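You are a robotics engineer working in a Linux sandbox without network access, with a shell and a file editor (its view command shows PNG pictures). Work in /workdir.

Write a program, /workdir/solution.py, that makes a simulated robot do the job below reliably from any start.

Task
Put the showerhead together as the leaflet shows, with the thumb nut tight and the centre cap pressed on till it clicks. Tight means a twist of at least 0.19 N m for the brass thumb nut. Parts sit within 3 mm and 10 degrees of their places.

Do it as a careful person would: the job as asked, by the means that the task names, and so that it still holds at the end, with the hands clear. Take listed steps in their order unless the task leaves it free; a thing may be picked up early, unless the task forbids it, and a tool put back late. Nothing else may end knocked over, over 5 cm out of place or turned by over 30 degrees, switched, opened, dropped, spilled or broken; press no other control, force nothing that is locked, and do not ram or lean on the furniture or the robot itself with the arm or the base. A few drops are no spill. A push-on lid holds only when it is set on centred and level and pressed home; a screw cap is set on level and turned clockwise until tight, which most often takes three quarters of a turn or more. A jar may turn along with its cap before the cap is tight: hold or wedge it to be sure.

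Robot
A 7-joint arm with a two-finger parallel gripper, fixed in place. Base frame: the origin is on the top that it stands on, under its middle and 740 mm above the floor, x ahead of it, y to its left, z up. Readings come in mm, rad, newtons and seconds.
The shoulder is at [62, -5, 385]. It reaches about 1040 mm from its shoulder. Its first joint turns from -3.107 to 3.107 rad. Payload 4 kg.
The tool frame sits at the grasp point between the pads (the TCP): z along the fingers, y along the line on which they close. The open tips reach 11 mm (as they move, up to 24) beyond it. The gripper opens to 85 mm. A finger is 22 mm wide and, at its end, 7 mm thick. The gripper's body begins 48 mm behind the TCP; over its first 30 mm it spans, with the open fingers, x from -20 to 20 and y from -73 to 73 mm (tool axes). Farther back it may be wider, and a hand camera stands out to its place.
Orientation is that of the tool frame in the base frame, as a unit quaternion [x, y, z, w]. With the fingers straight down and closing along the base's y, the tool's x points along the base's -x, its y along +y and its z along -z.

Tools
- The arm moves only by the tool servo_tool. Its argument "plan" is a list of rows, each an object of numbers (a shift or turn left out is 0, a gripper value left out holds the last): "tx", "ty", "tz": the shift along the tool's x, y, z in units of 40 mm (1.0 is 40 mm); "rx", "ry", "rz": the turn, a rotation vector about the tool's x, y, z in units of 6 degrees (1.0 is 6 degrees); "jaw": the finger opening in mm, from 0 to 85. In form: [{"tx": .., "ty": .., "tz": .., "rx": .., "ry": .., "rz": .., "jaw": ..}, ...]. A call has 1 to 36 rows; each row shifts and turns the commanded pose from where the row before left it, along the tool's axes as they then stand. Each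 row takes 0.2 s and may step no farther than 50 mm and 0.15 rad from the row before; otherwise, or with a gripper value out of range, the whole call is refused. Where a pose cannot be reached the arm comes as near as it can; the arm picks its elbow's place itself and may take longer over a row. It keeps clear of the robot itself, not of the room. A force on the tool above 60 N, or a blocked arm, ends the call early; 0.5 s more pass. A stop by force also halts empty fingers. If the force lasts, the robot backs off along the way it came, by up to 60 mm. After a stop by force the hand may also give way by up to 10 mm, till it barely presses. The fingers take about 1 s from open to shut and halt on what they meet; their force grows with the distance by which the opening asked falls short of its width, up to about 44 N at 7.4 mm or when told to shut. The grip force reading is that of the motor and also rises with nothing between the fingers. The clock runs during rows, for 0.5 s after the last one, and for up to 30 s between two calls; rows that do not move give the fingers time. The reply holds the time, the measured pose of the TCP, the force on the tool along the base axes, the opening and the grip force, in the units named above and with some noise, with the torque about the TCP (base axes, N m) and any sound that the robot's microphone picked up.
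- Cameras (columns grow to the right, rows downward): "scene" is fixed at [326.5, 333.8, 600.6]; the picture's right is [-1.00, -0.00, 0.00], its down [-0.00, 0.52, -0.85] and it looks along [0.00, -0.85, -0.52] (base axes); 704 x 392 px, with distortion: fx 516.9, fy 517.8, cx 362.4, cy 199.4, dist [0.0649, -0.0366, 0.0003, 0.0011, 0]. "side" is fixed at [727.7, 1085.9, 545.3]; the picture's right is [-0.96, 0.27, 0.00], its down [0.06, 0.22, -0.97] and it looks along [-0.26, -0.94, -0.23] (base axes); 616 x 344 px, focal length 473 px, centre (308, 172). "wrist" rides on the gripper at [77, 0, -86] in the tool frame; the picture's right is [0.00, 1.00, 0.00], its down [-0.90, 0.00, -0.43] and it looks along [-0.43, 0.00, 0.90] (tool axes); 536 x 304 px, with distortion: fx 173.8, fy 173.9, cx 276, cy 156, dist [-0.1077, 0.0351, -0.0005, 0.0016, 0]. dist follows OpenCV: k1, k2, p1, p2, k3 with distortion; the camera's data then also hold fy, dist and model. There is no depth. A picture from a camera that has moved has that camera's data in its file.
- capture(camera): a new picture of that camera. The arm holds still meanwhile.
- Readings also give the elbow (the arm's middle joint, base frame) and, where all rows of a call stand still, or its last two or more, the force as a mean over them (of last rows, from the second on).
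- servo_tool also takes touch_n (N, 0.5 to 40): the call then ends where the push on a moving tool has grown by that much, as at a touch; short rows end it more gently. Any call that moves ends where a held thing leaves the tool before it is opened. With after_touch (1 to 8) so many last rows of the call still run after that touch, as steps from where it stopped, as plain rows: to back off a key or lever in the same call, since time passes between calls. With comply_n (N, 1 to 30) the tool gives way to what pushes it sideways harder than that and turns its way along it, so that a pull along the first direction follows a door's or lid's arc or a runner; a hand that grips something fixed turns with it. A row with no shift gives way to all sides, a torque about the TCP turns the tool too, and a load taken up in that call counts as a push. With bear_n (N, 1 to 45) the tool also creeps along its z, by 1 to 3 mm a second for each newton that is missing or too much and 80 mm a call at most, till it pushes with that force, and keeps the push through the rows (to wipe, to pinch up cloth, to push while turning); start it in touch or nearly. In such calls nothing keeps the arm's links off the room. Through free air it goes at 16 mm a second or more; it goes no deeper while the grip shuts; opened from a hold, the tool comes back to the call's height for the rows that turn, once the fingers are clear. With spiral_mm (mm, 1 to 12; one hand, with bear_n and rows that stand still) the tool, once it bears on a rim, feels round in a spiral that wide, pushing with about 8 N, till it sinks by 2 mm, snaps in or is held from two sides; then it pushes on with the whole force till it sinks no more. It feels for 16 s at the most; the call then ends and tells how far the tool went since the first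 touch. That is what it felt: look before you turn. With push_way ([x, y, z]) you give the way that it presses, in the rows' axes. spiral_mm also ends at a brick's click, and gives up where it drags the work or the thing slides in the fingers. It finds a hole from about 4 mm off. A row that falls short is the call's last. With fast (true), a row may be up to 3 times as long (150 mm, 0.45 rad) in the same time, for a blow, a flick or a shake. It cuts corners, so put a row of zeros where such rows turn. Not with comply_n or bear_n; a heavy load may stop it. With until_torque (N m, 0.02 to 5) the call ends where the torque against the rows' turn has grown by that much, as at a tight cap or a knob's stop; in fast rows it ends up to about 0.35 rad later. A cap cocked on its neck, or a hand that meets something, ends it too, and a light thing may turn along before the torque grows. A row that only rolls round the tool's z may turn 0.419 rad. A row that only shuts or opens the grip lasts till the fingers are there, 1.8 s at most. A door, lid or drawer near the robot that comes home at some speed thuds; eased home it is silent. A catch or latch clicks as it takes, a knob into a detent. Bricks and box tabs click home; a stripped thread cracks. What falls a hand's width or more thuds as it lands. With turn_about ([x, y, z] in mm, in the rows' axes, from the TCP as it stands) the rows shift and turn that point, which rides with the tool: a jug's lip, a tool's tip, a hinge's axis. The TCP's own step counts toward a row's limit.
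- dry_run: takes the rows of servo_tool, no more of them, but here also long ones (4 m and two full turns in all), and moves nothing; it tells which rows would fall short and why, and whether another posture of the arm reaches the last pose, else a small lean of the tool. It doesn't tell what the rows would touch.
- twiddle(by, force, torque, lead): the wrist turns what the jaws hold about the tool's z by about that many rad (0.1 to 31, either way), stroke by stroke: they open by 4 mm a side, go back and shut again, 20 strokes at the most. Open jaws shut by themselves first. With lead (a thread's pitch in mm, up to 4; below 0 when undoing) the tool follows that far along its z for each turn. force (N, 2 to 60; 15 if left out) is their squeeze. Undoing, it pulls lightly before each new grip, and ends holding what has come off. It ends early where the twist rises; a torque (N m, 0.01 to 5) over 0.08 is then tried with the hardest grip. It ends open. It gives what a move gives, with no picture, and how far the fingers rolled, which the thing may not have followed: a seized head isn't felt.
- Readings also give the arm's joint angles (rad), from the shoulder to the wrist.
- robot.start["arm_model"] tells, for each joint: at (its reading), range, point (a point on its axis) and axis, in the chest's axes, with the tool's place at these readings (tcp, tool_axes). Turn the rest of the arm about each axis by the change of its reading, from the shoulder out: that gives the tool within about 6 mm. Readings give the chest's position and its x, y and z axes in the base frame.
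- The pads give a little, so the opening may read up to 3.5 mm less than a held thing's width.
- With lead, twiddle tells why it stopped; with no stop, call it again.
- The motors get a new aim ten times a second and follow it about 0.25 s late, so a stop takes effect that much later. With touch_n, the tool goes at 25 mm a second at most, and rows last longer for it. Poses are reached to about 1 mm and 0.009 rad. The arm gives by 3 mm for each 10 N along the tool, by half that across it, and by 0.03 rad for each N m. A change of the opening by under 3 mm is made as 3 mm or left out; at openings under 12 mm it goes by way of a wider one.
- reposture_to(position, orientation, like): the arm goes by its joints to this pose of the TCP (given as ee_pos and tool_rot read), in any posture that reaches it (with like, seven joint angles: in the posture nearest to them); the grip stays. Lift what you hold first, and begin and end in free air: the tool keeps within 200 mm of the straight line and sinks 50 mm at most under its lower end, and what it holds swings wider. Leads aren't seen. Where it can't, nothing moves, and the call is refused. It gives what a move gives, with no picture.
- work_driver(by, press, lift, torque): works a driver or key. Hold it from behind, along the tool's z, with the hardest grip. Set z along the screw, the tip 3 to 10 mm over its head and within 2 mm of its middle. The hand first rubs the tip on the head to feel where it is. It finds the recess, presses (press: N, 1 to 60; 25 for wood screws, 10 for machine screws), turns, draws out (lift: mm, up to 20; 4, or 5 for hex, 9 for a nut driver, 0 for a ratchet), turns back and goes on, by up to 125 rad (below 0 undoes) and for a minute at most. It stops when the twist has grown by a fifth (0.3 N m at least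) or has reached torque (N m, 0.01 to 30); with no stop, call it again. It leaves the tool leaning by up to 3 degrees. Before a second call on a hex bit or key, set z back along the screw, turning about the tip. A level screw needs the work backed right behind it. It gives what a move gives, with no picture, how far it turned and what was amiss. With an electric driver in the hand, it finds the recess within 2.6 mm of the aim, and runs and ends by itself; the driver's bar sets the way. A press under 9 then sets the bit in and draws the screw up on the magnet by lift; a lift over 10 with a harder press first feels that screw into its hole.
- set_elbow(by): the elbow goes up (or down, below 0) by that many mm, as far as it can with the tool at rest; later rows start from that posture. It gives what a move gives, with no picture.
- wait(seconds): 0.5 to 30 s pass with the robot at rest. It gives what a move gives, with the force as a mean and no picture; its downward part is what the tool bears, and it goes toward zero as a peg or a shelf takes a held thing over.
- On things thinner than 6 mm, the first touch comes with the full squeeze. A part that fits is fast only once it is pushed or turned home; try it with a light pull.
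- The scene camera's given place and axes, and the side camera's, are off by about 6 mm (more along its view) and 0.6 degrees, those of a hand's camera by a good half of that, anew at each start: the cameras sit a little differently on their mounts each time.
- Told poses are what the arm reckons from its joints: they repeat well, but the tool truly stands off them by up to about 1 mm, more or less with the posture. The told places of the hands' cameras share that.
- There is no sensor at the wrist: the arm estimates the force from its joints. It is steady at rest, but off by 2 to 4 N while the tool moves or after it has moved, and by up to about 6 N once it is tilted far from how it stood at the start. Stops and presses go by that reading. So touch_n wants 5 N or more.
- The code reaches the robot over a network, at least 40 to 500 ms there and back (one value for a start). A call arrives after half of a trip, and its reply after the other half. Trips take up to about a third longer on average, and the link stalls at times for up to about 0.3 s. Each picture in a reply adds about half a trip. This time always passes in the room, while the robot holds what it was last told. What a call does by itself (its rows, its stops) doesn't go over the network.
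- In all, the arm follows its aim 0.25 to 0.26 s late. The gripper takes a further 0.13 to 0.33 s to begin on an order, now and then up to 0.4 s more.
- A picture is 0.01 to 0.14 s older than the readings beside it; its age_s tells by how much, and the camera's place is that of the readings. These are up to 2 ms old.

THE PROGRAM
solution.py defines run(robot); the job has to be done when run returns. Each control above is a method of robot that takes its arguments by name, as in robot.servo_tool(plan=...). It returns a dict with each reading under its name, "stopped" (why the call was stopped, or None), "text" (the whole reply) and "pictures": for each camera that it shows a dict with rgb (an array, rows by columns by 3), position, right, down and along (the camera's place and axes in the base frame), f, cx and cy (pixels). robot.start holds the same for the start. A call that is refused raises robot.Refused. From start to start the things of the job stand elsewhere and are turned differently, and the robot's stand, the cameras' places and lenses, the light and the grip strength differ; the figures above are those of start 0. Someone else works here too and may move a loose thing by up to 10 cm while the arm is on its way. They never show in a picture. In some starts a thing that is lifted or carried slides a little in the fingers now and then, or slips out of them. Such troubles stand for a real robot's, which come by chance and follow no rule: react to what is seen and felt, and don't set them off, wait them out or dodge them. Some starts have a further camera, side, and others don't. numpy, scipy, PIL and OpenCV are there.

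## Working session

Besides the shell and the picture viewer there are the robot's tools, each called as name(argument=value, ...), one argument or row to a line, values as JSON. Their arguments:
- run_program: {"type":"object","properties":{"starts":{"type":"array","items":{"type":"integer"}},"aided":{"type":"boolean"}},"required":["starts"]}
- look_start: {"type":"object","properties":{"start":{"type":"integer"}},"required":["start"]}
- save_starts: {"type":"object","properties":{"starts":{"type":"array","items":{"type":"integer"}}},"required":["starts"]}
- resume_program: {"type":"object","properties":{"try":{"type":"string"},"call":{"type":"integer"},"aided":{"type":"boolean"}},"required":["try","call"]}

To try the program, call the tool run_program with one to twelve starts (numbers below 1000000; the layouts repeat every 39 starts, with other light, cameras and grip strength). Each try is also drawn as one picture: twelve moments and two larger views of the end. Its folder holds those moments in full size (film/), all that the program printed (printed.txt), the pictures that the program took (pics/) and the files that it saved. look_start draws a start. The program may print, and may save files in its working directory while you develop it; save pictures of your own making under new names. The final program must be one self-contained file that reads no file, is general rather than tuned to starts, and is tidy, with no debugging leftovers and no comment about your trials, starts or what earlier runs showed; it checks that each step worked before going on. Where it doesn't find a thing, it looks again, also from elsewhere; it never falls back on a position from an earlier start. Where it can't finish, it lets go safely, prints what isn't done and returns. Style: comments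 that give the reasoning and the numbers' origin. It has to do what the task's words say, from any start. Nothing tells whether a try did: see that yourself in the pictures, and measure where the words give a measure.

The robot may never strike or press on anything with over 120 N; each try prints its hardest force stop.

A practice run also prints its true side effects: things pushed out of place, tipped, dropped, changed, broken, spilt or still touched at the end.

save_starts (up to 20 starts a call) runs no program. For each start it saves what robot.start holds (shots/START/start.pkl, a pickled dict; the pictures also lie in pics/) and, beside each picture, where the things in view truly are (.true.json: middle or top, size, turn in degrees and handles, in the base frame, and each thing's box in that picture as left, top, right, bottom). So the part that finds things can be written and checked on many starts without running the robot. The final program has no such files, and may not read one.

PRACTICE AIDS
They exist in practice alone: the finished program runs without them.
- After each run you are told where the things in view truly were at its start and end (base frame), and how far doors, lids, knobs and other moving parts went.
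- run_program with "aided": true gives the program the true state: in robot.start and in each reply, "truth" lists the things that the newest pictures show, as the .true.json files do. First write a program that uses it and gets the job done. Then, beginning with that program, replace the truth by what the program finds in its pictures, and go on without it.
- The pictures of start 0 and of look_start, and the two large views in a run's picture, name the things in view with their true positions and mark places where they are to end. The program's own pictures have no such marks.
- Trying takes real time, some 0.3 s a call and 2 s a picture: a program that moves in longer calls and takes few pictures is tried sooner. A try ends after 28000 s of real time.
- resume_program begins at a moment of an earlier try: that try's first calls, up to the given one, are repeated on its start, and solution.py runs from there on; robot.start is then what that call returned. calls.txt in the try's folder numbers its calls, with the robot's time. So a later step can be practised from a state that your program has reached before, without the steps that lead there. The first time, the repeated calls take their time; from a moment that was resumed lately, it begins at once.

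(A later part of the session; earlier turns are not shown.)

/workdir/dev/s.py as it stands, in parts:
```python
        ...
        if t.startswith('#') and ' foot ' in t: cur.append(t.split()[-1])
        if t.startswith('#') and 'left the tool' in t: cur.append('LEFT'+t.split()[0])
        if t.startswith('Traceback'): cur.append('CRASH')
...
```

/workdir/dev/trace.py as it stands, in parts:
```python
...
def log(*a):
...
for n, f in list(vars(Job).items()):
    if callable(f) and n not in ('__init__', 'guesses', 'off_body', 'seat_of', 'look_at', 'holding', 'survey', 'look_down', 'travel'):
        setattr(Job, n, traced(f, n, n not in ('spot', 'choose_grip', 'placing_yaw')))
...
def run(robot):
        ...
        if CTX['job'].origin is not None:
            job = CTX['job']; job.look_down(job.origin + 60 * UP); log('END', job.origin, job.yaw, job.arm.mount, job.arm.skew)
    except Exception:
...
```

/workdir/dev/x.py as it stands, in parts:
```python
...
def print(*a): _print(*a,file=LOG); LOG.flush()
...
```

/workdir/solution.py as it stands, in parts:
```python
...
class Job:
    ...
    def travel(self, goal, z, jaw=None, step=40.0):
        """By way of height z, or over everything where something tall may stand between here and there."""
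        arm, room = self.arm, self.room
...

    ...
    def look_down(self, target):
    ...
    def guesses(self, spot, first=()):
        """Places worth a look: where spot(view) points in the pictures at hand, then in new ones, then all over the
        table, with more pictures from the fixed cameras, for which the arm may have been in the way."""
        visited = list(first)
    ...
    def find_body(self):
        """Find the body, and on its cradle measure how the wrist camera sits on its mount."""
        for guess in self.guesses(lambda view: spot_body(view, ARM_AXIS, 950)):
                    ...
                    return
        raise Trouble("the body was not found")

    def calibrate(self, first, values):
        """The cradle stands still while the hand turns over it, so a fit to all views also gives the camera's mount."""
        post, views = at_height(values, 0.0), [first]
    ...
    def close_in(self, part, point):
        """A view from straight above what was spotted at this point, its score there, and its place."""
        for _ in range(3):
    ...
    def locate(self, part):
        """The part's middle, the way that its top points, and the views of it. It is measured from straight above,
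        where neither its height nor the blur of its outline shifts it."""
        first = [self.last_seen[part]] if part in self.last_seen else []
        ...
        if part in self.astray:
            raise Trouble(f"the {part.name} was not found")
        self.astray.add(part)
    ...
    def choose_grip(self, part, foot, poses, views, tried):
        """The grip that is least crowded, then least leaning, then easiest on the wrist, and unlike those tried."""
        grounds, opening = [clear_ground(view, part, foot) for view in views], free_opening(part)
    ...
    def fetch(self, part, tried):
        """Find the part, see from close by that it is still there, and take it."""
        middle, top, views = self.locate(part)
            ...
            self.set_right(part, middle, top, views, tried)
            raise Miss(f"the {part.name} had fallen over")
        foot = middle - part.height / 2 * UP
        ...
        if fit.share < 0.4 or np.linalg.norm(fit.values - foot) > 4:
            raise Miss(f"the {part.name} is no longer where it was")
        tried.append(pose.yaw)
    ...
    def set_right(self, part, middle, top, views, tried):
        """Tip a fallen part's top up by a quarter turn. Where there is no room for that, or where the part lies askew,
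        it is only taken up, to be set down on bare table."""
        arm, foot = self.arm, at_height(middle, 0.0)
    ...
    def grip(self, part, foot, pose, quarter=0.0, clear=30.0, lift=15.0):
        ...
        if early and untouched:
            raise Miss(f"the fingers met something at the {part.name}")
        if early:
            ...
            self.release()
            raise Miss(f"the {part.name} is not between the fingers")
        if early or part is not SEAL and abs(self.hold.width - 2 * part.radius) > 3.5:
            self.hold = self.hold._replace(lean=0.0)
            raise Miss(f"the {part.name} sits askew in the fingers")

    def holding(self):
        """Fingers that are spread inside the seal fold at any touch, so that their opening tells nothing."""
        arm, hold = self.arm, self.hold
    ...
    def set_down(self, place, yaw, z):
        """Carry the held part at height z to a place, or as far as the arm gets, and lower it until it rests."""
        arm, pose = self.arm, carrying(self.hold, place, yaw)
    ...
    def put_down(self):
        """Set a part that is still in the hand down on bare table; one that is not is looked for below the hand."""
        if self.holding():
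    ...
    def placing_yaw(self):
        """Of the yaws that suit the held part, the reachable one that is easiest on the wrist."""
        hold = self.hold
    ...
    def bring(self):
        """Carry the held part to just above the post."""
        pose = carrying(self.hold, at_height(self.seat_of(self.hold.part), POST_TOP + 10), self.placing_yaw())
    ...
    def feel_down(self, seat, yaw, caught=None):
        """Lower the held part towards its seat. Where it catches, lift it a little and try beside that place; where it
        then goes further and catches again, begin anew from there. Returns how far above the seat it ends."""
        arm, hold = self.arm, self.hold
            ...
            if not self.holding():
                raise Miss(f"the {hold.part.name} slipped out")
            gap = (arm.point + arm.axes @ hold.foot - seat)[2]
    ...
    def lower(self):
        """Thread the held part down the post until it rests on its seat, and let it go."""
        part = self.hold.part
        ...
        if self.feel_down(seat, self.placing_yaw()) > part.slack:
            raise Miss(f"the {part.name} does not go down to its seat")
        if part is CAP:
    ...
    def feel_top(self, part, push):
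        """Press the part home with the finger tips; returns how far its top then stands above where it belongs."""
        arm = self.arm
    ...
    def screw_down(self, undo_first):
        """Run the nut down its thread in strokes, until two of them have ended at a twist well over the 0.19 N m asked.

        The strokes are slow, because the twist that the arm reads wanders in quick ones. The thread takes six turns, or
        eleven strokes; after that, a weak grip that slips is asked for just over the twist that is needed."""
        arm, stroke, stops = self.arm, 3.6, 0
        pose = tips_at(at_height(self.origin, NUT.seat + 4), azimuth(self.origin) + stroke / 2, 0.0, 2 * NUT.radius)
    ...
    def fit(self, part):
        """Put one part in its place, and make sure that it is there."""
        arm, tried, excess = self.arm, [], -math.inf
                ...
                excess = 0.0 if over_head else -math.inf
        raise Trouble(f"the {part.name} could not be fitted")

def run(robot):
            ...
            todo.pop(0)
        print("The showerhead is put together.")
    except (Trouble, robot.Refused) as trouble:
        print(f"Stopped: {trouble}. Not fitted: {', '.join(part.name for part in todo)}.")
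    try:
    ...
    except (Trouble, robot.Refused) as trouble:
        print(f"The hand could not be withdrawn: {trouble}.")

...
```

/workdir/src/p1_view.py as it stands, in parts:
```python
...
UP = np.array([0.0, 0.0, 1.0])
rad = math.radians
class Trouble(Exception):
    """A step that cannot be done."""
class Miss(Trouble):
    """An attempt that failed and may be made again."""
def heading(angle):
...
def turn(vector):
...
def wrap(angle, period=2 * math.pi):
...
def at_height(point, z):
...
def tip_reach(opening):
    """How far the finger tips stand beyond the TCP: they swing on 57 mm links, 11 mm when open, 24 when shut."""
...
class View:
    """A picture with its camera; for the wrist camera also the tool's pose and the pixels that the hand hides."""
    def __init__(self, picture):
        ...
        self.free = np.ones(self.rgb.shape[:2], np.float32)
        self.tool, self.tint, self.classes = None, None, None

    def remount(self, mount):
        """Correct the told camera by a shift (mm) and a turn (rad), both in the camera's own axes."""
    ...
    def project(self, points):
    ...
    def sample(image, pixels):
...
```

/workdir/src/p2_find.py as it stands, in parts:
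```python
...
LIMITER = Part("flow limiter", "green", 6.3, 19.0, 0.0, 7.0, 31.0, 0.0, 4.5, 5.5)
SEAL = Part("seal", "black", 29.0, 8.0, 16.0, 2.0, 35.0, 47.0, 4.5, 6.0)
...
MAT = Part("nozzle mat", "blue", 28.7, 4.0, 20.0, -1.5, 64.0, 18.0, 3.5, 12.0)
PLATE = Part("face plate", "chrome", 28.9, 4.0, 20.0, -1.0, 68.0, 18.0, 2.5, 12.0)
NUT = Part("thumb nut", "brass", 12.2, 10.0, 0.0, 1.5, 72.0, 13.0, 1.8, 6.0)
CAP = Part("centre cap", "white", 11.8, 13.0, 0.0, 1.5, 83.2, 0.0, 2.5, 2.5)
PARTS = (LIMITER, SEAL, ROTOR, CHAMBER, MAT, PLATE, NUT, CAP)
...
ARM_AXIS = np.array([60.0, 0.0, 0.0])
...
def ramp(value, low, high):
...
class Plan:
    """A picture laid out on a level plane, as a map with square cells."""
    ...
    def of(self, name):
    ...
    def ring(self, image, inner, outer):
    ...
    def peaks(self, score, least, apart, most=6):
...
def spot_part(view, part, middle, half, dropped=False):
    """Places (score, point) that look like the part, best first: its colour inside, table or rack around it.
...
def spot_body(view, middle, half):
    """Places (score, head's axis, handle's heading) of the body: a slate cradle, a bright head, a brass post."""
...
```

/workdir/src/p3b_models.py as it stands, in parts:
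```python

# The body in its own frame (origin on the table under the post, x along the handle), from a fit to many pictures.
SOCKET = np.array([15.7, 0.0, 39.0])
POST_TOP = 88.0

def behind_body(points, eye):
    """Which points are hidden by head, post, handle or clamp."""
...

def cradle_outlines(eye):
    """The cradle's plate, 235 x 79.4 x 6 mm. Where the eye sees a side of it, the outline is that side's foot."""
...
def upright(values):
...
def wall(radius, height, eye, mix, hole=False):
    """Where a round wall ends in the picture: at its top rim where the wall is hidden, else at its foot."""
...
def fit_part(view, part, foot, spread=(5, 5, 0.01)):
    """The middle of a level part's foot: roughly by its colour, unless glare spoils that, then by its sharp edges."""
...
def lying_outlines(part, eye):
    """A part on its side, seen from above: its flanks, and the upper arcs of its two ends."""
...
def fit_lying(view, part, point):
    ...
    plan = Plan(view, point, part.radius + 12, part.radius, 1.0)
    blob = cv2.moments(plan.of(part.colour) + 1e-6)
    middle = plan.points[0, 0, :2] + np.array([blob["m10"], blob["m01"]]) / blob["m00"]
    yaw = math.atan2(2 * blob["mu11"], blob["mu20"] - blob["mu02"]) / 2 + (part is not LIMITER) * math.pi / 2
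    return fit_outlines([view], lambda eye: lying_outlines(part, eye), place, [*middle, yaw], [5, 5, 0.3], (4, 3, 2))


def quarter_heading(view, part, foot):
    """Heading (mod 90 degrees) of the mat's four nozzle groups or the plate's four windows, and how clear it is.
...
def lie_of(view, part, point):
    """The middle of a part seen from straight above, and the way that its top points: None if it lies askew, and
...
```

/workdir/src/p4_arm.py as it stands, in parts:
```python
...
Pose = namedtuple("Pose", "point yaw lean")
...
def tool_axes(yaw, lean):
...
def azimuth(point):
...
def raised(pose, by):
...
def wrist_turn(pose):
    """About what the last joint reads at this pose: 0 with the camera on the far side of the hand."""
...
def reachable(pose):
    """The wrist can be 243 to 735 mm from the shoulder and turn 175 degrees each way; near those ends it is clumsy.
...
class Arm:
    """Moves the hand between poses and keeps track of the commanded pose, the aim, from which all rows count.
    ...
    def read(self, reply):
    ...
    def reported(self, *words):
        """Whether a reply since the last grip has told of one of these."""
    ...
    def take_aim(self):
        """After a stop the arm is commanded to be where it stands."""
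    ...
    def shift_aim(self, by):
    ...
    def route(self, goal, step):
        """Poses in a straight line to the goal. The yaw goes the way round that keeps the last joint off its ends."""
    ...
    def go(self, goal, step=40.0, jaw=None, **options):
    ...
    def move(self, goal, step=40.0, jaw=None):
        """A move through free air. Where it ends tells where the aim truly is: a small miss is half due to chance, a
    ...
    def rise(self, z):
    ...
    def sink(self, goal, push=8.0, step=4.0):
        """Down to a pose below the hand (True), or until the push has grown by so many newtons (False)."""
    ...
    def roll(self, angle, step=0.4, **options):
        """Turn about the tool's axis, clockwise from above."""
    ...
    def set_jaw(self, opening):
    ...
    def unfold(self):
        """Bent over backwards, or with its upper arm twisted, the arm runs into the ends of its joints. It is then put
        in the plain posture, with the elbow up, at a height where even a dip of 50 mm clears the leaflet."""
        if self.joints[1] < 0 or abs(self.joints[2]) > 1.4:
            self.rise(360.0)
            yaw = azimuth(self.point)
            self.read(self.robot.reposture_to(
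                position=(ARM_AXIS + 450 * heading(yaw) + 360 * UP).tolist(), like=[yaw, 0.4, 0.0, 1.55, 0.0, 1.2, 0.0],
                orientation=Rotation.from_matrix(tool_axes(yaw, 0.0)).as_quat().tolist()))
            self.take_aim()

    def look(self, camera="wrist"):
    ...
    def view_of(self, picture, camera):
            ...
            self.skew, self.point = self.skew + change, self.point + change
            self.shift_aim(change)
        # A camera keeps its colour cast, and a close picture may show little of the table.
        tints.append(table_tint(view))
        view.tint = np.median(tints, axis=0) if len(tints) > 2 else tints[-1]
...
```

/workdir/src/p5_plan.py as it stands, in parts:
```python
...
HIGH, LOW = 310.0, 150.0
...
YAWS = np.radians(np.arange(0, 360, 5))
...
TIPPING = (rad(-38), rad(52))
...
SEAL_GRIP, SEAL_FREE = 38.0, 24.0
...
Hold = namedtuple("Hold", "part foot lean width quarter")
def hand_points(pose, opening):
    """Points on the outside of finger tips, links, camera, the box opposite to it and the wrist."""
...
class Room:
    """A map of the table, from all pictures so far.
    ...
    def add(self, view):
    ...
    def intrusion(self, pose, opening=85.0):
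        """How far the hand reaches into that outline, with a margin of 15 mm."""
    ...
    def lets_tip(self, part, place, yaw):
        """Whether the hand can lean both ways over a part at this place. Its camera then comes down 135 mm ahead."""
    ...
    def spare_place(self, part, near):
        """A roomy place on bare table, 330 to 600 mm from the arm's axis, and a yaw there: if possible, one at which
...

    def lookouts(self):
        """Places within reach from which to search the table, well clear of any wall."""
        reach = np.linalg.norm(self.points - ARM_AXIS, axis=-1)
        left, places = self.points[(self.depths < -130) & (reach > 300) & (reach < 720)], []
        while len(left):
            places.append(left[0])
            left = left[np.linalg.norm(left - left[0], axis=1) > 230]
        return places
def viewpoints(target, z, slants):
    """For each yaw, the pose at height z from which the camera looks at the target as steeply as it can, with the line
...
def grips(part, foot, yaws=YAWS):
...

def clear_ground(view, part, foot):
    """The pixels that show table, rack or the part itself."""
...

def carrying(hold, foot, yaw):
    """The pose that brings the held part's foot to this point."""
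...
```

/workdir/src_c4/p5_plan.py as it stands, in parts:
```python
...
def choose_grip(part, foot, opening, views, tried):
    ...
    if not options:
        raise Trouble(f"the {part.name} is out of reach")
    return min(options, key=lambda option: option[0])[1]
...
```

View /workdir/runs/032_start30/film.png

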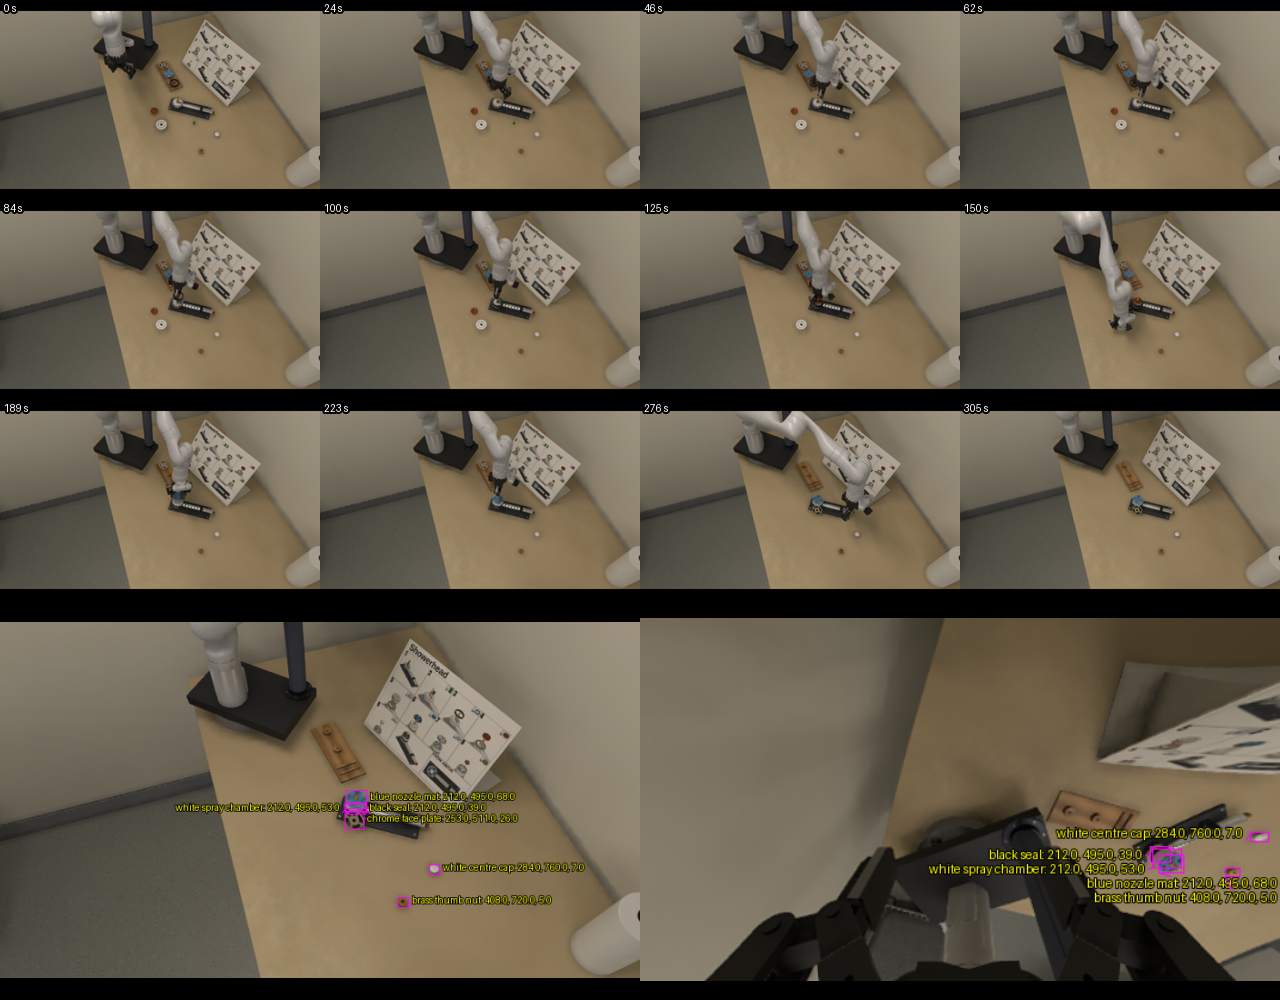

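```bash
cd /workdir; python3 - <<'EOF'
def sub(path, old, new):
    s=open(path).read(); assert s.count(old)==1, (path, old, s.count(old)); open(path,'w').write(s.replace(old,new))
# --- body model and change detection
s=open('src/p3b_models.py').read()
a=s.index('def behind_body'); b=s.index('def cradle_outlines')
s=s[:a]+'''def in_body(points, stack=42.0):
    """Which points lie in head, post, handle or clamp, or in the parts stacked on the head up to that height."""
    x, y, z = points[..., 0], np.abs(points[..., 1]), points[..., 2]
    r = np.hypot(x, y)
    return (((r < 37) & (z < 38)) | ((r < 28) & (z < stack)) | ((r < 8.2) & (z < 54)) | ((r < 7) & (z < 74))
            | ((r < 4.5) & (z < 90)) | ((x > 20) & (x < 235) & (y < 15) & (z < 38))
            | ((x > 125) & (x < 165) & (y < 23) & (z < 42)))


def behind_body(points, eye):
    rays = points[:, None] + np.linspace(0.02, 0.7, 70)[None, :, None] * (eye - points[:, None])
    return in_body(rays).any(1)


def off_body(points):
    """How far points are, seen from above, from the cradle and from the handle's end that juts out beyond it."""
    x, y = points[..., 0], np.abs(points[..., 1])
    return np.minimum(np.maximum(np.abs(x - 73) - 117.5, y - 39.7), np.maximum(np.abs(x - 200) - 45, y - 15))


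'''+s[b:]
s+='''

def novelty(before, after, middle):
    """A map, and on it how surely something has appeared between two pictures from the same pose. The rise of 15 grey
    levels keeps the grain of dark places down; shadows and shifts by a pixel stay under the threshold."""
    plans = [Plan(view, middle, 290, 25.0, 1.5) for view in (before, after)]
    old, new = (np.log(View.sample(cv2.GaussianBlur(plan.view.rgb, (0, 0), 0.7), plan.pixels) + 15) for plan in plans)
    seen = plans[0].seen * plans[1].seen > 0.99
    new -= np.median((new - old)[seen], axis=0)
    change = np.maximum(new - cv2.dilate(old, np.ones((3, 3))), cv2.erode(old, np.ones((3, 3))) - new).max(-1)
    return plans[1], ramp(change, 0.12, 0.24) * seen * (1 - plans[1].of("table"))


def blob_of(plan, image):
    """Middle of a blob on a map, heading of its long axis, and how much longer than wide it is (0 to 1)."""
    blob = cv2.moments(np.float32(image) + 1e-9)
    middle = plan.points[0, 0] + plan.cell * np.array([blob["m10"], blob["m01"], 0.0]) / blob["m00"]
    stretch = complex(blob["mu20"] - blob["mu02"], 2 * blob["mu11"]) / (blob["mu20"] + blob["mu02"])
    return middle, math.atan2(stretch.imag, stretch.real) / 2, abs(stretch)
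'''
open('src/p3b_models.py','w').write(s)
sub('src/p3b_models.py','''    blob = cv2.moments(plan.of(part.colour) + 1e-6)
    middle = plan.points[0, 0, :2] + np.array([blob["m10"], blob["m01"]]) / blob["m00"]
    yaw = math.atan2(2 * blob["mu11"], blob["mu20"] - blob["mu02"]) / 2 + (part is not LIMITER) * math.pi / 2
    return fit_outlines([view], lambda eye: lying_outlines(part, eye), place, [*middle, yaw], [5, 5, 0.3], (4, 3, 2))
''','''    middle, way, _ = blob_of(plan, plan.of(part.colour))
    start = [*middle[:2], way if part is LIMITER else way + math.pi / 2]
    return fit_outlines([view], lambda eye: lying_outlines(part, eye), place, start, [5, 5, 0.3], (4, 3, 2))
''')
# --- arm
sub('src/p4_arm.py','''        if self.joints[1] < 0 or abs(self.joints[2]) > 1.4:
            self.rise(360.0)
            yaw = azimuth(self.point)
            self.read(self.robot.reposture_to(
                position=(ARM_AXIS + 450 * heading(yaw) + 360 * UP).tolist(), like=[yaw, 0.4, 0.0, 1.55, 0.0, 1.2, 0.0],
                orientation=Rotation.from_matrix(tool_axes(yaw, 0.0)).as_quat().tolist()))
            self.take_aim()
''','''        if self.joints[1] > 0 and 0.9 < abs(self.joints[2]) < 1.4:
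            with suppress(self.robot.Refused):
                self.read(self.robot.set_elbow(by=200.0))
            self.take_aim()
        if self.joints[1] < 0 or abs(self.joints[2]) > 1.4:
            self.rise(360.0)
            yaw = azimuth(self.point)
            with suppress(self.robot.Refused):
                self.read(self.robot.reposture_to(
                    position=(ARM_AXIS + 450 * heading(yaw) + 360 * UP).tolist(),
                    orientation=Rotation.from_matrix(tool_axes(yaw, 0.0)).as_quat().tolist(),
                    like=[yaw, 0.4, 0.0, 1.55, 0.0, 1.2, 0.0]))
            self.take_aim()
''')
sub('src/p5_plan.py','''    def lookouts(self):
        """Places within reach from which to search the table, well clear of any wall."""
        reach = np.linalg.norm(self.points - ARM_AXIS, axis=-1)
        left, places = self.points[(self.depths < -130) & (reach > 300) & (reach < 720)], []
        while len(left):
            places.append(left[0])
''','''    def lookouts(self, near):
        """Places within reach from which to search the table, well clear of any wall, nearest first."""
        reach = np.linalg.norm(self.points - ARM_AXIS, axis=-1)
        left, places = self.points[(self.depths < -130) & (reach > 300) & (reach < 720)], []
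        while len(left):
            places.append(left[np.argmin(np.linalg.norm(left - near, axis=1))])
''')
sub('src/p5_plan.py','left - left[0], axis=1','left - places[-1], axis=1')
EOF
cat > src/p6_job.py <<'EOF'


# Poses for measuring the camera's mount: turn from the azimuth (degrees) and distance back from the post (mm).
CALIBRATION = ((0, 60), (-90, 60), (-90, 0), (0, 0), (90, 0), (90, 60))
# Where a part that catches is tried next: mm along and across the hand's yaw, and degrees of twist. The play is about
# 0.7 mm and 5 degrees each way. The fingers centre a part across the hand, so it is mostly off along it.
HOPS = ((0, 0, 0), (1.2, 0, 0), (-1.2, 0, 0), (0, 0, 6), (0, 0, -6), (0, 1, 0), (0, -1, 0), (2.4, 0, 0), (-2.4, 0, 0),
        (1, 0, 6), (-1, 0, 6), (1, 0, -6), (-1, 0, -6), (3.6, 0, 0), (-3.6, 0, 0))
# Height of the nut's foot where its thread begins, and of the TCP where the hand and what it holds clear the post.
THREAD_START, OVER_POST = 79.1, 130.0
# A part is home when its top is felt within this many mm of its place; the task allows 3.
HOME = 2.0


class Job:
    def __init__(self, robot):
        self.arm, self.room = Arm(robot), Room()
        self.cameras = [name for name in robot.start["pictures"] if name != "wrist"]
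        self.overviews = [self.arm.view_of(picture, name) for name, picture in robot.start["pictures"].items()]
        for view in self.overviews:
            self.room.add(view)
        self.origin, self.yaw, self.hold = None, None, None
        # Of the part whose turn it is: whether it may no longer stand as it was laid out, where it was last seen, where
        # its top pointed after it was last tipped, and the yaws at which it has been gripped.
        self.astray, self.last_seen, self.top, self.tried = False, [], None, []

    def travel(self, goal, z, jaw=None, step=40.0):
        """By way of height z, or over everything where something tall may stand between here and there."""
        arm, room = self.arm, self.room
        arm.rise(z)
        above = goal._replace(point=at_height(goal.point, max(z, goal.point[2])))
        intrusions = [room.intrusion(pose) for pose in [arm.aim, *arm.route(above, 20.0)]]
        if max(intrusions) > max(intrusions[0], intrusions[-1]) + 30:
            z = HIGH
        arm.travel(goal, z, jaw, step)

    def on_body(self, points):
        """Points in the body's frame."""
        return (points - self.origin) @ turn(UP * self.yaw)

    # ---- Finding things

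    def look_at(self, target, z, slants):
        """A picture from the viewpoint that keeps best clear of tall things, or from the next if the arm does not get
        there. The leaflet leans back, so that the hand may reach a little way into its outline."""
        poses = [(self.room.intrusion(pose), pose) for pose in viewpoints(target, z, slants)]
        poses = [(depth / 3 + abs(wrist_turn(pose)) / rad(30) + abs(pose.lean) / rad(4), pose)
                 for depth, pose in poses if depth < 45]
        for _, pose in sorted(poses, key=lambda option: option[0])[:5]:
            with suppress(Miss):
                self.travel(pose, z, jaw=85)
                view = self.arm.look()
                self.room.add(view)
                return view
        return None

    def survey(self, target, slants=(-15, -15)):
        with suppress(Miss):
            self.arm.unfold()
        return self.look_at(target, HIGH, slants)

    def guesses(self, spot, first=()):
        """Places worth a look: where spot(view) points in the pictures at hand, then in new ones, then all over the
        table, with more pictures from the fixed cameras, for which the arm may have been in the way."""
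        visited = list(first)

        def best_of(views):
            places = []
            for _, point, *_ in sorted((found for view in views for found in spot(view)), key=lambda found: -found[0]):
                new = all(np.linalg.norm((point - place)[:2]) > 70 for place in visited)
                if new and len(places) < 2 and self.room.depth(point) < 60:
                    places.append(point)
                    visited.append(point)
            return places

        yield from first
        yield from best_of(self.overviews)
        yield from best_of([self.arm.look(name) for name in self.cameras])
        for number, place in enumerate(self.room.lookouts(visited[0] if visited else self.arm.point)):
            yield place
            if number % 3 == 0:
                yield from best_of([self.arm.look(name) for name in self.cameras])

    def find_body(self):
        """Find the body, and on its cradle measure how the wrist camera sits on its mount."""
        for guess in self.guesses(lambda view: spot_body(view, ARM_AXIS, 950)):
            view = self.survey(guess)
            for _, point, yaw in spot_body(view, guess, 400) if view else []:
                fit = fit_outlines([view], cradle_outlines, upright, [*point[:2], yaw], [30, 30, 0.2], [10, 6, 3, 2])
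                if fit.share > 0.6 and self.room.depth(point) < 0 and self.calibrate(view, fit.values):
                    self.overviews.append(view)
                    return
        raise Trouble("the body was not found")

    def calibrate(self, first, values):
        """The cradle stands still while the hand turns over it, so a fit to all views also gives the camera's mount."""
        post, views = at_height(values, 0.0), [first]
        for degrees, back in CALIBRATION:
            yaw = azimuth(post) + rad(degrees)
            pose = Pose(at_height(post - back * heading(yaw), OVER_POST), yaw, 0.0)
            if self.room.intrusion(pose) < 45:
                with suppress(Miss):
                    self.travel(pose, OVER_POST)
                    views.append(self.arm.look())

        def place(values):
            for view in views:
                view.remount(values[3:])
            return upright(values)

        fit = fit_outlines(views, body_outlines, place, [*values, *np.zeros(6)],
                           [10, 10, 0.1, 3, 3, 4, 0.006, 0.006, 0.006], [7, 5, 3, 2, 2])
        if fit.share < 0.7 or len(views) < 4:
            return False
        self.origin, self.yaw, self.arm.mount = at_height(fit.values, 0.0), fit.values[2], fit.values[3:]
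        return True

    def spot(self, view, part, middle, half):
        """Head, handle and post share their colours with the parts, so what is spotted there does not count."""
        return [(score, point) for score, point in spot_part(view, part, middle, half, self.astray)
                if off_body(self.on_body(point)) > 0]

    def close_in(self, part, point):
        """A view from straight above what was spotted at this point, its score there, and its place."""
        for _ in range(3):
            view = self.look_at(point, LOW, (-20, 3)) if self.room.depth(point) < -5 else None
            found = self.spot(view, part, point, 150) if view else []
            if not found:
                break
            if np.linalg.norm((found[0][1] - point)[:2]) < 25:
                return view, *found[0]
            point = found[0][1]
        return None, 0.0, point

    def locate(self, part):
        """The part's middle, the way that its top points, and the views of it. It is measured from straight above,
        where neither its height nor the blur of its outline shifts it."""
        for guess in self.guesses(lambda view: self.spot(view, part, ARM_AXIS, 950), self.last_seen):
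            high = self.survey(guess)
            found = self.spot(high, part, guess, 290) if high else []
            for point in [point for _, point in found if self.room.depth(point) < -5][:2]:
                low, score, point = self.close_in(part, point)
                middle, top = lie_of(low, part, point) if low else (None, None)
                if top is not None or (self.astray and score > 0.45):
                    self.last_seen = [middle]
                    self.overviews[len(self.cameras) + 2:] = [high]
                    return middle, top, [high, low]
        if self.astray:
            raise Trouble(f"the {part.name} was not found")
        self.astray = True
        return self.locate(part)

    # ---- Taking a part

    def choose_grip(self, part, poses, crowded):
        """The grip that is least crowded, then least leaning, then easiest on the wrist, and unlike those tried."""
        options = [(crowded(pose) + self.room.intrusion(pose, free_opening(part)) / 5
                    + abs(pose.lean) / rad(4) + abs(wrist_turn(pose)) / rad(60)
                    + sum(8 * max(math.cos(2 * (pose.yaw - old)), 0) for old in self.tried), pose) for pose in poses]
        if not options:
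            raise Trouble(f"the {part.name} is out of reach")
        return min(options, key=lambda option: option[0])[1]

    def approach(self, part, pose):
        self.tried.append(pose.yaw)
        self.travel(pose, LOW, jaw=free_opening(part))

    def fetch(self, part):
        """Find the part, see from close by that it is still there, and take it."""
        middle, top, views = self.locate(part)
        if top is None or top[2] < 0.5:
            self.set_right(part, middle, top, views)
            raise Miss(f"the {part.name} had fallen over")
        foot = middle - part.height / 2 * UP
        pose = self.choose_grip(part, grips(part, foot), crowding(views, part, foot))
        self.approach(part, raised(pose, 45))
        view = self.arm.look()
        fit = fit_part(view, part, foot)
        if fit.share < 0.4 or np.linalg.norm(fit.values - foot) > 4:
            self.tried.pop()
            raise Miss(f"the {part.name} is no longer where it was")
        self.grip(part, foot, pose, quarter_heading(view, part, foot)[0] if part in (MAT, PLATE) else 0.0)

    def grip(self, part, foot, pose, quarter=0.0, clear=30.0):
        """Take the part and lift it gently. One that is astray may rest on something; it is taken all the same, but then
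        it is not known how it sits in the fingers."""
        arm = self.arm
        arm.move(raised(pose, clear), step=15)
        untouched, self.astray = not self.astray, True
        early = not arm.sink(pose, step=5) and arm.point[2] > pose.point[2] + 2
        if early and untouched:
            raise Miss(f"the fingers met something at the {part.name}")
        if early:
            arm.go(raised(arm.aim, 3.0))
        elif abs(arm.point[2] - pose.point[2]) > 0.7:
            arm.go(raised(arm.aim, 0.7 * (pose.point[2] - arm.point[2])))
        arm.reports = ""
        arm.set_jaw(SEAL_GRIP if part is SEAL else 0.0)
        self.hold = Hold(part, (foot - arm.point) @ arm.axes * [1, 0, 1], pose.lean, arm.opening, quarter - pose.yaw)
        # Something that does not come with a pull of 25 N is not a loose part.
        if arm.opening < 2.5 or not arm.go(raised(arm.aim, 15), step=5, touch_n=25.0) and self.holding():
            self.release()
            raise Miss(f"the {part.name} is not between the fingers")
        if early or part is not SEAL and abs(self.hold.width - 2 * part.radius) > 3.5:
            self.hold = self.hold._replace(lean=0.0)
            raise Miss(f"the {part.name} sits askew in the fingers")

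    def holding(self):
        """Fingers that are spread inside the seal fold at any touch, so that their opening tells nothing."""
        arm, hold = self.arm, self.hold
        if hold is None or arm.reported("left the tool"):
            return False
        return hold.part is SEAL or arm.opening > max(hold.width - 3 if hold.part in PARTS else 0.0, 2.5)

    def release(self):
        arm, part = self.arm, self.hold.part
        self.hold = None
        if part is SEAL:
            # Closing fingers reach further, so the hand first makes room for that.
            arm.go(raised(arm.aim, 1.5))
            arm.set_jaw(SEAL_FREE + 2)
        else:
            arm.set_jaw(min(max(arm.opening, 2 * part.radius) + 10, 85))
        arm.go(raised(arm.aim, 15), step=6)
        arm.rise(OVER_POST)

    def set_down(self, place, yaw, z):
        """Carry the held part at height z to a place, or as far as the arm gets, and lower it until it rests."""
        arm, pose = self.arm, carrying(self.hold, place, yaw)
        with suppress(Miss):
            self.travel(raised(pose, max(25.0, z - pose.point[2])), z, step=25)
        if self.holding():
            arm.sink(raised(arm.aim, pose.point[2] - 25 - arm.aim.point[2]), push=6.0)
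        self.last_seen = [at_height(arm.point + arm.axes @ self.hold.foot, 0.0)]
        self.release()

    def put_down(self):
        """Set a part that is still in the hand down on bare table; one that is not is looked for below the hand."""
        if self.holding():
            place, yaw = self.room.spare_place(self.hold.part, self.arm.point)
            self.set_down(place, yaw if abs(self.hold.lean) < rad(22) else azimuth(place), OVER_POST + 10)
        elif self.hold:
            self.last_seen, self.hold = [at_height(self.arm.point, 0.0)], None
        self.arm.rise(LOW)

    # ---- Rescuing a part that has fallen

    def set_right(self, part, middle, top, views):
        """Tip a fallen part's top up by a quarter turn. Where there is no room for that, or where the part lies askew,
        it is only taken up, to be set down on bare table."""
        arm, foot = self.arm, at_height(middle, 0.0)
        lying = top is not None and abs(top[2]) < 0.5
        if lying and self.top is not None and top @ self.top < 0:
            top = -top
        ways = [math.atan2(top[1], top[0])] if lying else YAWS[::2]
        shape = part._replace(height=2 * part.radius if lying else part.height, depth=1.0)
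        after = part.height / 2 if lying else part.radius
        tippings = [tipping_grip(part, middle, way + about, leans, after)
                    for way in ways for about, leans in ((0.0, TIPPING), (math.pi, TIPPING[::-1]))
                    if top is not None and self.room.lets_tip(shape, foot, way + about)]
        plain = grips(shape, foot, [ways[0], ways[0] + math.pi] if lying else YAWS)
        pose = self.choose_grip(shape, tippings or plain, crowding(views, shape, foot))
        self.approach(shape, raised(pose._replace(lean=pose.lean / 2) if tippings else pose, 90))
        self.grip(shape, foot, pose, clear=shape.height + 8 if tippings else 60.0)
        if tippings:
            axes, lean = arm.axes, sum(TIPPING) - pose.lean
            held = self.hold.foot + middle[2] * axes[2]
            self.hold = self.hold._replace(lean=lean, foot=held - after * tool_axes(0.0, lean)[2])
            self.set_down(foot, pose.yaw, 0.0)
            self.top = arm.axes @ axes.T @ top
            arm.move(arm.aim._replace(lean=0.0))

    def newcomer(self, part, before):
        """What has appeared on the body or against it since that picture, which may lie any way and mirror anything:
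        its middle, the heading of its long axis and its stretch, or None."""
        self.travel(before.pose, HIGH, jaw=85)
        after = self.arm.look()
        plan, change = novelty(before, after, self.origin)
        size = math.hypot(part.radius, part.height / 2) + 2
        area = plan.ring(change, 0, size) * math.pi * size ** 2 * (off_body(self.on_body(plan.points)) < part.radius)
        # Seen edge-on, the plate covers least: some 200 square mm.
        for _, point, _ in plan.peaks(area, 3 * part.radius + 30, size, most=1):
            for _ in range(3):
                point, way, stretch = blob_of(plan, change * (np.linalg.norm(plan.points - point, axis=-1) < size + 6))
            return point, way, stretch
        return None

    def clear_body(self, part, before):
        """Take the part off the body, if it lies there, and set it down on bare table. However a round part leans, its
        level diameter is the long axis of its outline, and the fingers close along that."""
        shape, stack = part._replace(depth=1.0), float(np.clip(part.seat, 42.0, NUT.seat))
        for _ in range(5):
            found = self.newcomer(part, before)
            if found is None:
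                return
            point, way, stretch = found
            floor = stack if np.linalg.norm((point - self.origin)[:2]) < 30 else 0.0
            sight = point - before.position
            foot = at_height(point + sight * (floor + part.height / 2 + 10 - point[2]) / sight[2], floor)

            def crowded(pose):
                points = np.vstack([hand_points(pose, opening) for opening in (free_opening(shape), 2 * part.radius)])
                return (2.0 * in_body(self.on_body(points), stack).sum()
                        + 0.3 * np.linalg.norm((pose.point - foot)[:2])
                        + 60 * stretch * math.cos(pose.yaw - way) ** 2 * (part is not LIMITER))

            poses = [pose._replace(point=pose.point + aside * heading(pose.yaw))
                     for pose in grips(shape, foot, YAWS[::2]) for aside in (0, -4, 4, -8, 8)]
            pose = self.choose_grip(shape, poses, crowded)
            with suppress(Miss):
                self.approach(shape, raised(pose, OVER_POST - pose.point[2]))
                self.grip(shape, foot, pose, clear=OVER_POST - pose.point[2])
            self.put_down()

    # ---- Fitting it

    def seat_of(self, part):
        return at_height(self.origin + (SOCKET[0] * heading(self.yaw) if part is LIMITER else 0.0), part.seat)

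    def placing_yaw(self):
        """Of the yaws that suit the held part, the reachable one that is easiest on the wrist."""
        hold = self.hold
        if hold.part is LIMITER:
            # The wide side of the grip goes towards the handle, as far as the wrist can turn.
            outward = azimuth(self.origin)
            return outward + np.clip(wrap(self.yaw + math.pi * (hold.lean > 0) - outward), -rad(168), rad(168))
        if hold.part is SEAL:
            # The fingers stand inside the ring, to either side of the limiter.
            yaws = self.yaw + np.radians([0, 180])
        elif hold.part in (MAT, PLATE):
            yaws = self.yaw - hold.quarter + np.radians([0, 90, 180, 270])
        else:
            yaws = YAWS
        poses = [carrying(hold, self.seat_of(hold.part), yaw) for yaw in yaws]
        return min(poses, key=lambda pose: abs(wrist_turn(pose)) + 10 * (not reachable(pose))
                   + self.room.intrusion(pose) / 30).yaw

    def bring(self):
        """Carry the held part to just above the post."""
        pose = carrying(self.hold, at_height(self.seat_of(self.hold.part), POST_TOP + 10), self.placing_yaw())
        self.travel(pose, pose.point[2], step=30)

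    def feel_down(self, seat, yaw, caught=None):
        """Lower the held part towards its seat. Where it catches, lift it a little and try beside that place; where it
        then goes further and catches again, begin anew from there. Returns how far above the seat it ends."""
        arm, hold = self.arm, self.hold
        for along, across, twist in HOPS[caught is not None:]:
            if twist and hold.part not in (MAT, PLATE):
                continue
            place = seat + turn(UP * yaw) @ [along, across, 0]
            pose = carrying(hold, place, yaw + rad(twist))
            if caught is not None:
                arm.go(raised(arm.aim, 2.0))
            arm.go(pose._replace(point=at_height(pose.point, arm.aim.point[2])))
            if self.holding():
                # The rubber mat is a push fit on the post's square and takes about 10 N.
                arm.sink(raised(pose, -6), push=16.0 if hold.part is MAT else 8.0)
            if not self.holding():
                raise Miss(f"the {hold.part.name} slipped out")
            gap = (arm.point + arm.axes @ hold.foot - seat)[2]
            if gap < hold.part.near:
                return gap
            if caught is not None and gap < caught - 2:
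                return self.feel_down(place, pose.yaw, gap)
            caught = gap if caught is None else caught
        return gap

    def lower(self):
        """Thread the held part down the post until it rests on its seat, and let it go."""
        part = self.hold.part
        seat = at_height(self.seat_of(part), THREAD_START if part is NUT else part.seat)
        if self.feel_down(seat, self.placing_yaw()) > part.slack:
            raise Miss(f"the {part.name} does not go down to its seat")
        if part is CAP:
            self.arm.sink(raised(self.arm.aim, -16), push=22.0, step=2.0)
        self.release()

    def feel_top(self, part, push):
        """Press the part home with the finger tips; returns how far its top then stands above where it belongs."""
        arm = self.arm
        top = self.seat_of(part) + part.height * UP + (6.5 * heading(self.yaw) if part is LIMITER else 0.0)
        pose = min((tips_at(top, yaw, 0.0, part.feel) for yaw in (self.yaw, self.yaw + math.pi)),
                   key=lambda pose: abs(wrap(pose.yaw - arm.aim.yaw)) + 10 * (not reachable(pose)))
        self.travel(pose._replace(point=at_height(pose.point, OVER_POST)), OVER_POST, jaw=part.feel)
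        arm.sink(raised(pose, -12), push)
        height = arm.point[2] - tip_reach(arm.opening)
        arm.rise(OVER_POST + 5)
        return height - top[2]

    def screw_down(self, undo_first):
        """Run the nut down its thread in strokes, until two of them have ended at a twist well over the 0.19 N m asked.

        The twist that the arm reads wanders as its posture changes, so the strokes are slow and only a stop at the
        start of one counts. The thread takes six turns, or eleven strokes; well after that, a weak grip that slips is
        asked for just over the twist that is needed."""
        arm, stroke, stops = self.arm, 3.6, 0
        pose = tips_at(at_height(self.origin, NUT.seat + 4), azimuth(self.origin) + stroke / 2, 0.0, 2 * NUT.radius)
        first = pose._replace(yaw=pose.yaw - stroke) if undo_first else pose
        self.travel(raised(first, OVER_POST - pose.point[2]), OVER_POST, jaw=38)
        arm.sink(first)
        for number in range(-1 if undo_first else 0, 24):
            arm.set_jaw(0)
            if abs(arm.opening - 2 * NUT.radius) > 3:
                arm.set_jaw(38)
                raise Miss("the thumb nut is not on the post")
            if number < 0:
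                arm.roll(-stroke)
                continue
            # A light push downwards makes the thread catch.
            arm.go(raised(arm.aim, -1.0))
            if not arm.roll(stroke, step=0.1, until_torque=0.25 if number < 17 else 0.2):
                stops += abs(wrap(arm.aim.yaw - pose.yaw)) < 0.65
            if stops == 2:
                break
            arm.set_jaw(38)
            arm.roll(wrap(arm.aim.yaw - pose.yaw + stroke / 2) - stroke / 2)
            arm.move(pose)
        arm.set_jaw(38)
        arm.rise(OVER_POST)
        return stops == 2

    def fit(self, part):
        """Put one part in its place, and make sure that it is there."""
        self.astray, self.last_seen, self.top, self.tried = False, [], None, []
        arm, on_head, excess = self.arm, False, 0.0
        before = self.survey(self.origin, (-20, 3))
        for _ in range(16):
            try:
                self.put_down()
                if not on_head:
                    if self.astray and before:
                        self.clear_body(part, before)
                    self.fetch(part)
                    self.bring()
                    self.lower()
                tight = part is not NUT or self.screw_down(on_head and excess > HOME)
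                excess = self.feel_top(part, 25.0 if part is CAP else 10.0)
                if excess > HOME:
                    excess = self.feel_top(part, 18.0)
                if abs(excess) < HOME and tight and (part is not CAP or arm.reported("snap", "click")):
                    return
                on_head, self.last_seen = part is NUT, [self.origin]
            except Miss:
                # A part that left the hand over the post may have fallen into its place, which is felt next.
                slipped = self.hold is not None and not self.holding()
                on_head = slipped and np.linalg.norm((arm.point - self.origin)[:2]) < 45
        raise Trouble(f"the {part.name} could not be fitted")


def run(robot):
    job, todo = Job(robot), list(PARTS)
    try:
        job.find_body()
        while todo:
            job.fit(todo[0])
            todo.pop(0)
        print("The showerhead is put together.")
    except (Trouble, robot.Refused) as trouble:
        print(f"Stopped: {trouble}. Not fitted: {', '.join(part.name for part in todo)}.")
    try:
        job.put_down()
    except (Trouble, robot.Refused) as trouble:
        print(f"The hand could not be withdrawn: {trouble}.")
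EOF
python3 - <<'EOF'
def sub(path, old, new):
    s=open(path).read(); assert s.count(old)==1, (path, old, s.count(old)); open(path,'w').write(s.replace(old,new))
s=open('/workdir/src/p5_plan.py').read()
a=s.index('def clear_ground'); b=s.index('def carrying')
s=s[:a]+'''def crowding(views, part, foot):
    """A function of the hand's pose at this part: how many of its low points may be inside something. A point is free
    if some view shows table, rack or the part itself behind it."""
    rims = np.vstack([circle(foot + z * UP, part.radius + 2, LIGHT).points for z in (0.0, part.height)])
    outlines = [cv2.convexHull(np.round(view.project(rims)).astype(np.int32)) for view in views]
    grounds = [cv2.fillConvexPoly(view.classes["ground"].copy(), outline, 1.0) for view, outline in zip(views, outlines)]

    def crowded(pose):
        points = hand_points(pose, free_opening(part))
        points = points[points[:, 2] < 125]
        free = np.max([view.sample(ground, view.project(points)) for view, ground in zip(views, grounds)], axis=0)
        return float((1 - free).sum())

    return crowded


'''+s[b:]
open('/workdir/src/p5_plan.py','w').write(s)
sub('/workdir/src/p1_view.py','self.tool, self.tint, self.classes = None, None, None','self.tool, self.pose, self.tint, self.classes = None, None, None, None')
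sub('/workdir/src/p4_arm.py','''            self.shift_aim(change)
''','''            self.shift_aim(change)
            view.pose = self.aim
''')
sub('/workdir/dev/trace.py',"'off_body', ","'on_body', 'approach', ")
sub('/workdir/dev/trace.py',"job.look_down(job.origin + 60 * UP)","job.look_at(job.origin + 60 * UP, LOW, (-20, 3))")
EOF
cat > dev/x_drop.py <<'EOF'


# ---------------- practice: let parts fall on purpose near the head
import random
_bring = Job.bring
DROPS = {}
def bring(self):
    part = self.hold.part
    rng = random.Random(hash((round(self.origin[0]), PARTS.index(part), DROPS.get(part, 0), SEED)))
    if DROPS.get(part, 0) >= NDROP or part not in WHICH: return _bring(self)
    DROPS[part] = DROPS.get(part, 0) + 1
    pose = carrying(self.hold, at_height(self.seat_of(part), POST_TOP + 10), self.placing_yaw())
    off = rng.uniform(*RANGE) * heading(rng.uniform(0, 6.28))
    self.travel(pose._replace(point=pose.point + off), pose.point[2], step=30)
    self.arm.set_jaw(SEAL_FREE if part is SEAL else 2 * part.radius + 6)
    log('DROP', part.name, self.on_body(self.origin + off))
    self.arm.reports += 'left the tool'
    raise Miss('dropped on purpose')
Job.bring = bring
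SEED, NDROP, WHICH, RANGE = 1, 1, PARTS, (3, 50)
EOF
sh dev/b.sh dev/x_drop.py
```

```text
(no output)
```

run_program(
  starts=[21,4,0],
  aided=true,
)

```text
start 21: the program ran to its end; ended at 533 s after 321 calls; force stops 0; side effects: none; picture: runs/033_start21/film.png
truly, at the start (base frame, mm): green flow limiter middle [553.0, 26.0, 10.0], turned 73.0 degrees; black seal middle [571.0, -82.0, 20.0], turned -170.0 degrees; orange rotor middle [504.0, -256.0, 5.0], turned 64.0 degrees; white spray chamber middle [223.0, -127.0, 11.0], turned -177.0 degrees; blue nozzle mat middle [647.0, -69.0, 25.0], turned -150.0 degrees; chrome face plate middle [724.0, -55.0, 22.0], turned 175.0 degrees; brass thumb nut middle [205.0, -230.0, 5.0], turned 116.0 degrees; white centre cap middle [369.0, -18.0, 7.0], turned 160.0 degrees; leaflet middle [506.0, -432.0, 133.0], turned -175.0 degrees
truly, at the end (base frame, mm): green flow limiter middle [470.0, 169.0, 6.0], turned -68.0 degrees; black seal middle [571.0, -82.0, 20.0], turned -170.0 degrees; orange rotor middle [504.0, -256.0, 5.0], turned 64.0 degrees; white spray chamber middle [223.0, -127.0, 11.0], turned -177.0 degrees; blue nozzle mat middle [647.0, -69.0, 25.0], turned -150.0 degrees; chrome face plate middle [724.0, -55.0, 22.0], turned 175.0 degrees; brass thumb nut middle [205.0, -230.0, 5.0], turned 116.0 degrees; white centre cap middle [369.0, -18.0, 7.0], turned 160.0 degrees; oak peg board middle [647.0, -69.0, 13.0], turned -170.0 degrees; leaflet middle [506.0, -432.0, 133.0], turned -175.0 degrees
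Stopped: the flow limiter could not be fitted. Not fitted: flow limiter, seal, rotor, spray chamber, nozzle mat, face plate, thumb nut, centre cap.

start 4: the program ran to its end; ended at 963 s after 524 calls; force stops 0; side effects: none; picture: runs/033_start4/film.png
truly, at the start (base frame, mm): green flow limiter middle [293.0, -359.0, 10.0], turned -73.0 degrees; black seal middle [358.0, -602.0, 20.0], turned 120.0 degrees; orange rotor middle [489.0, -548.0, 5.0], turned 133.0 degrees; white spray chamber middle [388.0, -352.0, 11.0], turned 114.0 degrees; blue nozzle mat middle [397.0, -669.0, 25.0], turned 140.0 degrees; chrome face plate middle [436.0, -737.0, 22.0], turned 105.0 degrees; brass thumb nut middle [208.0, -365.0, 5.0], turned 54.0 degrees; white centre cap middle [114.0, -313.0, 7.0], turned 27.0 degrees; leaflet middle [35.0, -691.0, 133.0], turned 131.0 degrees
truly, at the end (base frame, mm): green flow limiter middle [303.0, -463.0, 41.0], turned 86.0 degrees; black seal middle [318.0, -459.0, 39.0], turned -177.0 degrees; orange rotor middle [318.0, -460.0, 55.0], turned 25.0 degrees; white spray chamber middle [-56.0, -436.0, 11.0], turned -62.0 degrees; blue nozzle mat middle [399.0, -672.0, 25.0], turned 140.0 degrees; chrome face plate middle [425.0, -722.0, 19.0], turned 108.0 degrees; brass thumb nut middle [208.0, -365.0, 5.0], turned 54.0 degrees; white centre cap middle [114.0, -313.0, 7.0], turned 27.0 degrees; oak peg board middle [399.0, -671.0, 13.0], turned 120.0 degrees; leaflet middle [35.0, -691.0, 133.0], turned 131.0 degrees
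Stopped: the spray chamber was not found. Not fitted: spray chamber, nozzle mat, face plate, thumb nut, centre cap.

start 0: the program ran to its end; ended at 170 s after 112 calls; force stops 20, the hardest at 77 N; side effects: none; picture: runs/033_start0/film.png
truly, at the start (base frame, mm): green flow limiter middle [392.0, -426.0, 10.0], turned 19.0 degrees; black seal middle [331.0, -507.0, 20.0], turned 113.0 degrees; orange rotor middle [294.0, -393.0, 5.0], turned -46.0 degrees; white spray chamber middle [74.0, -309.0, 11.0], turned 171.0 degrees; blue nozzle mat middle [362.0, -579.0, 25.0], turned 133.0 degrees; chrome face plate middle [392.0, -651.0, 22.0], turned 98.0 degrees; brass thumb nut middle [200.0, -216.0, 5.0], turned -126.0 degrees; white centre cap middle [202.0, -302.0, 7.0], turned -97.0 degrees
truly, at the end (base frame, mm): green flow limiter middle [196.0, -426.0, 41.0], turned 13.0 degrees; black seal middle [204.0, -411.0, 41.0], turned -94.0 degrees; orange rotor middle [294.0, -393.0, 5.0], turned -46.0 degrees; white spray chamber middle [74.0, -309.0, 11.0], turned 171.0 degrees; blue nozzle mat middle [362.0, -579.0, 25.0], turned 133.0 degrees; chrome face plate middle [392.0, -651.0, 22.0], turned 98.0 degrees; brass thumb nut middle [200.0, -216.0, 5.0], turned -126.0 degrees; white centre cap middle [202.0, -302.0, 7.0], turned -97.0 degrees; oak peg board middle [362.0, -579.0, 13.0], turned 113.0 degrees; leaflet middle [-8.0, -686.0, 133.0], turned 119.0 degrees
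Stopped: the seal could not be fitted. Not fitted: seal, rotor, spray chamber, nozzle mat, face plate, thumb nut, centre cap.
The hand could not be withdrawn: the arm was stopped (stopped in row 2: the force on the tool passed its limit at 75 N (the readings are from after the stop); the commanded pose is now the measured one).
```

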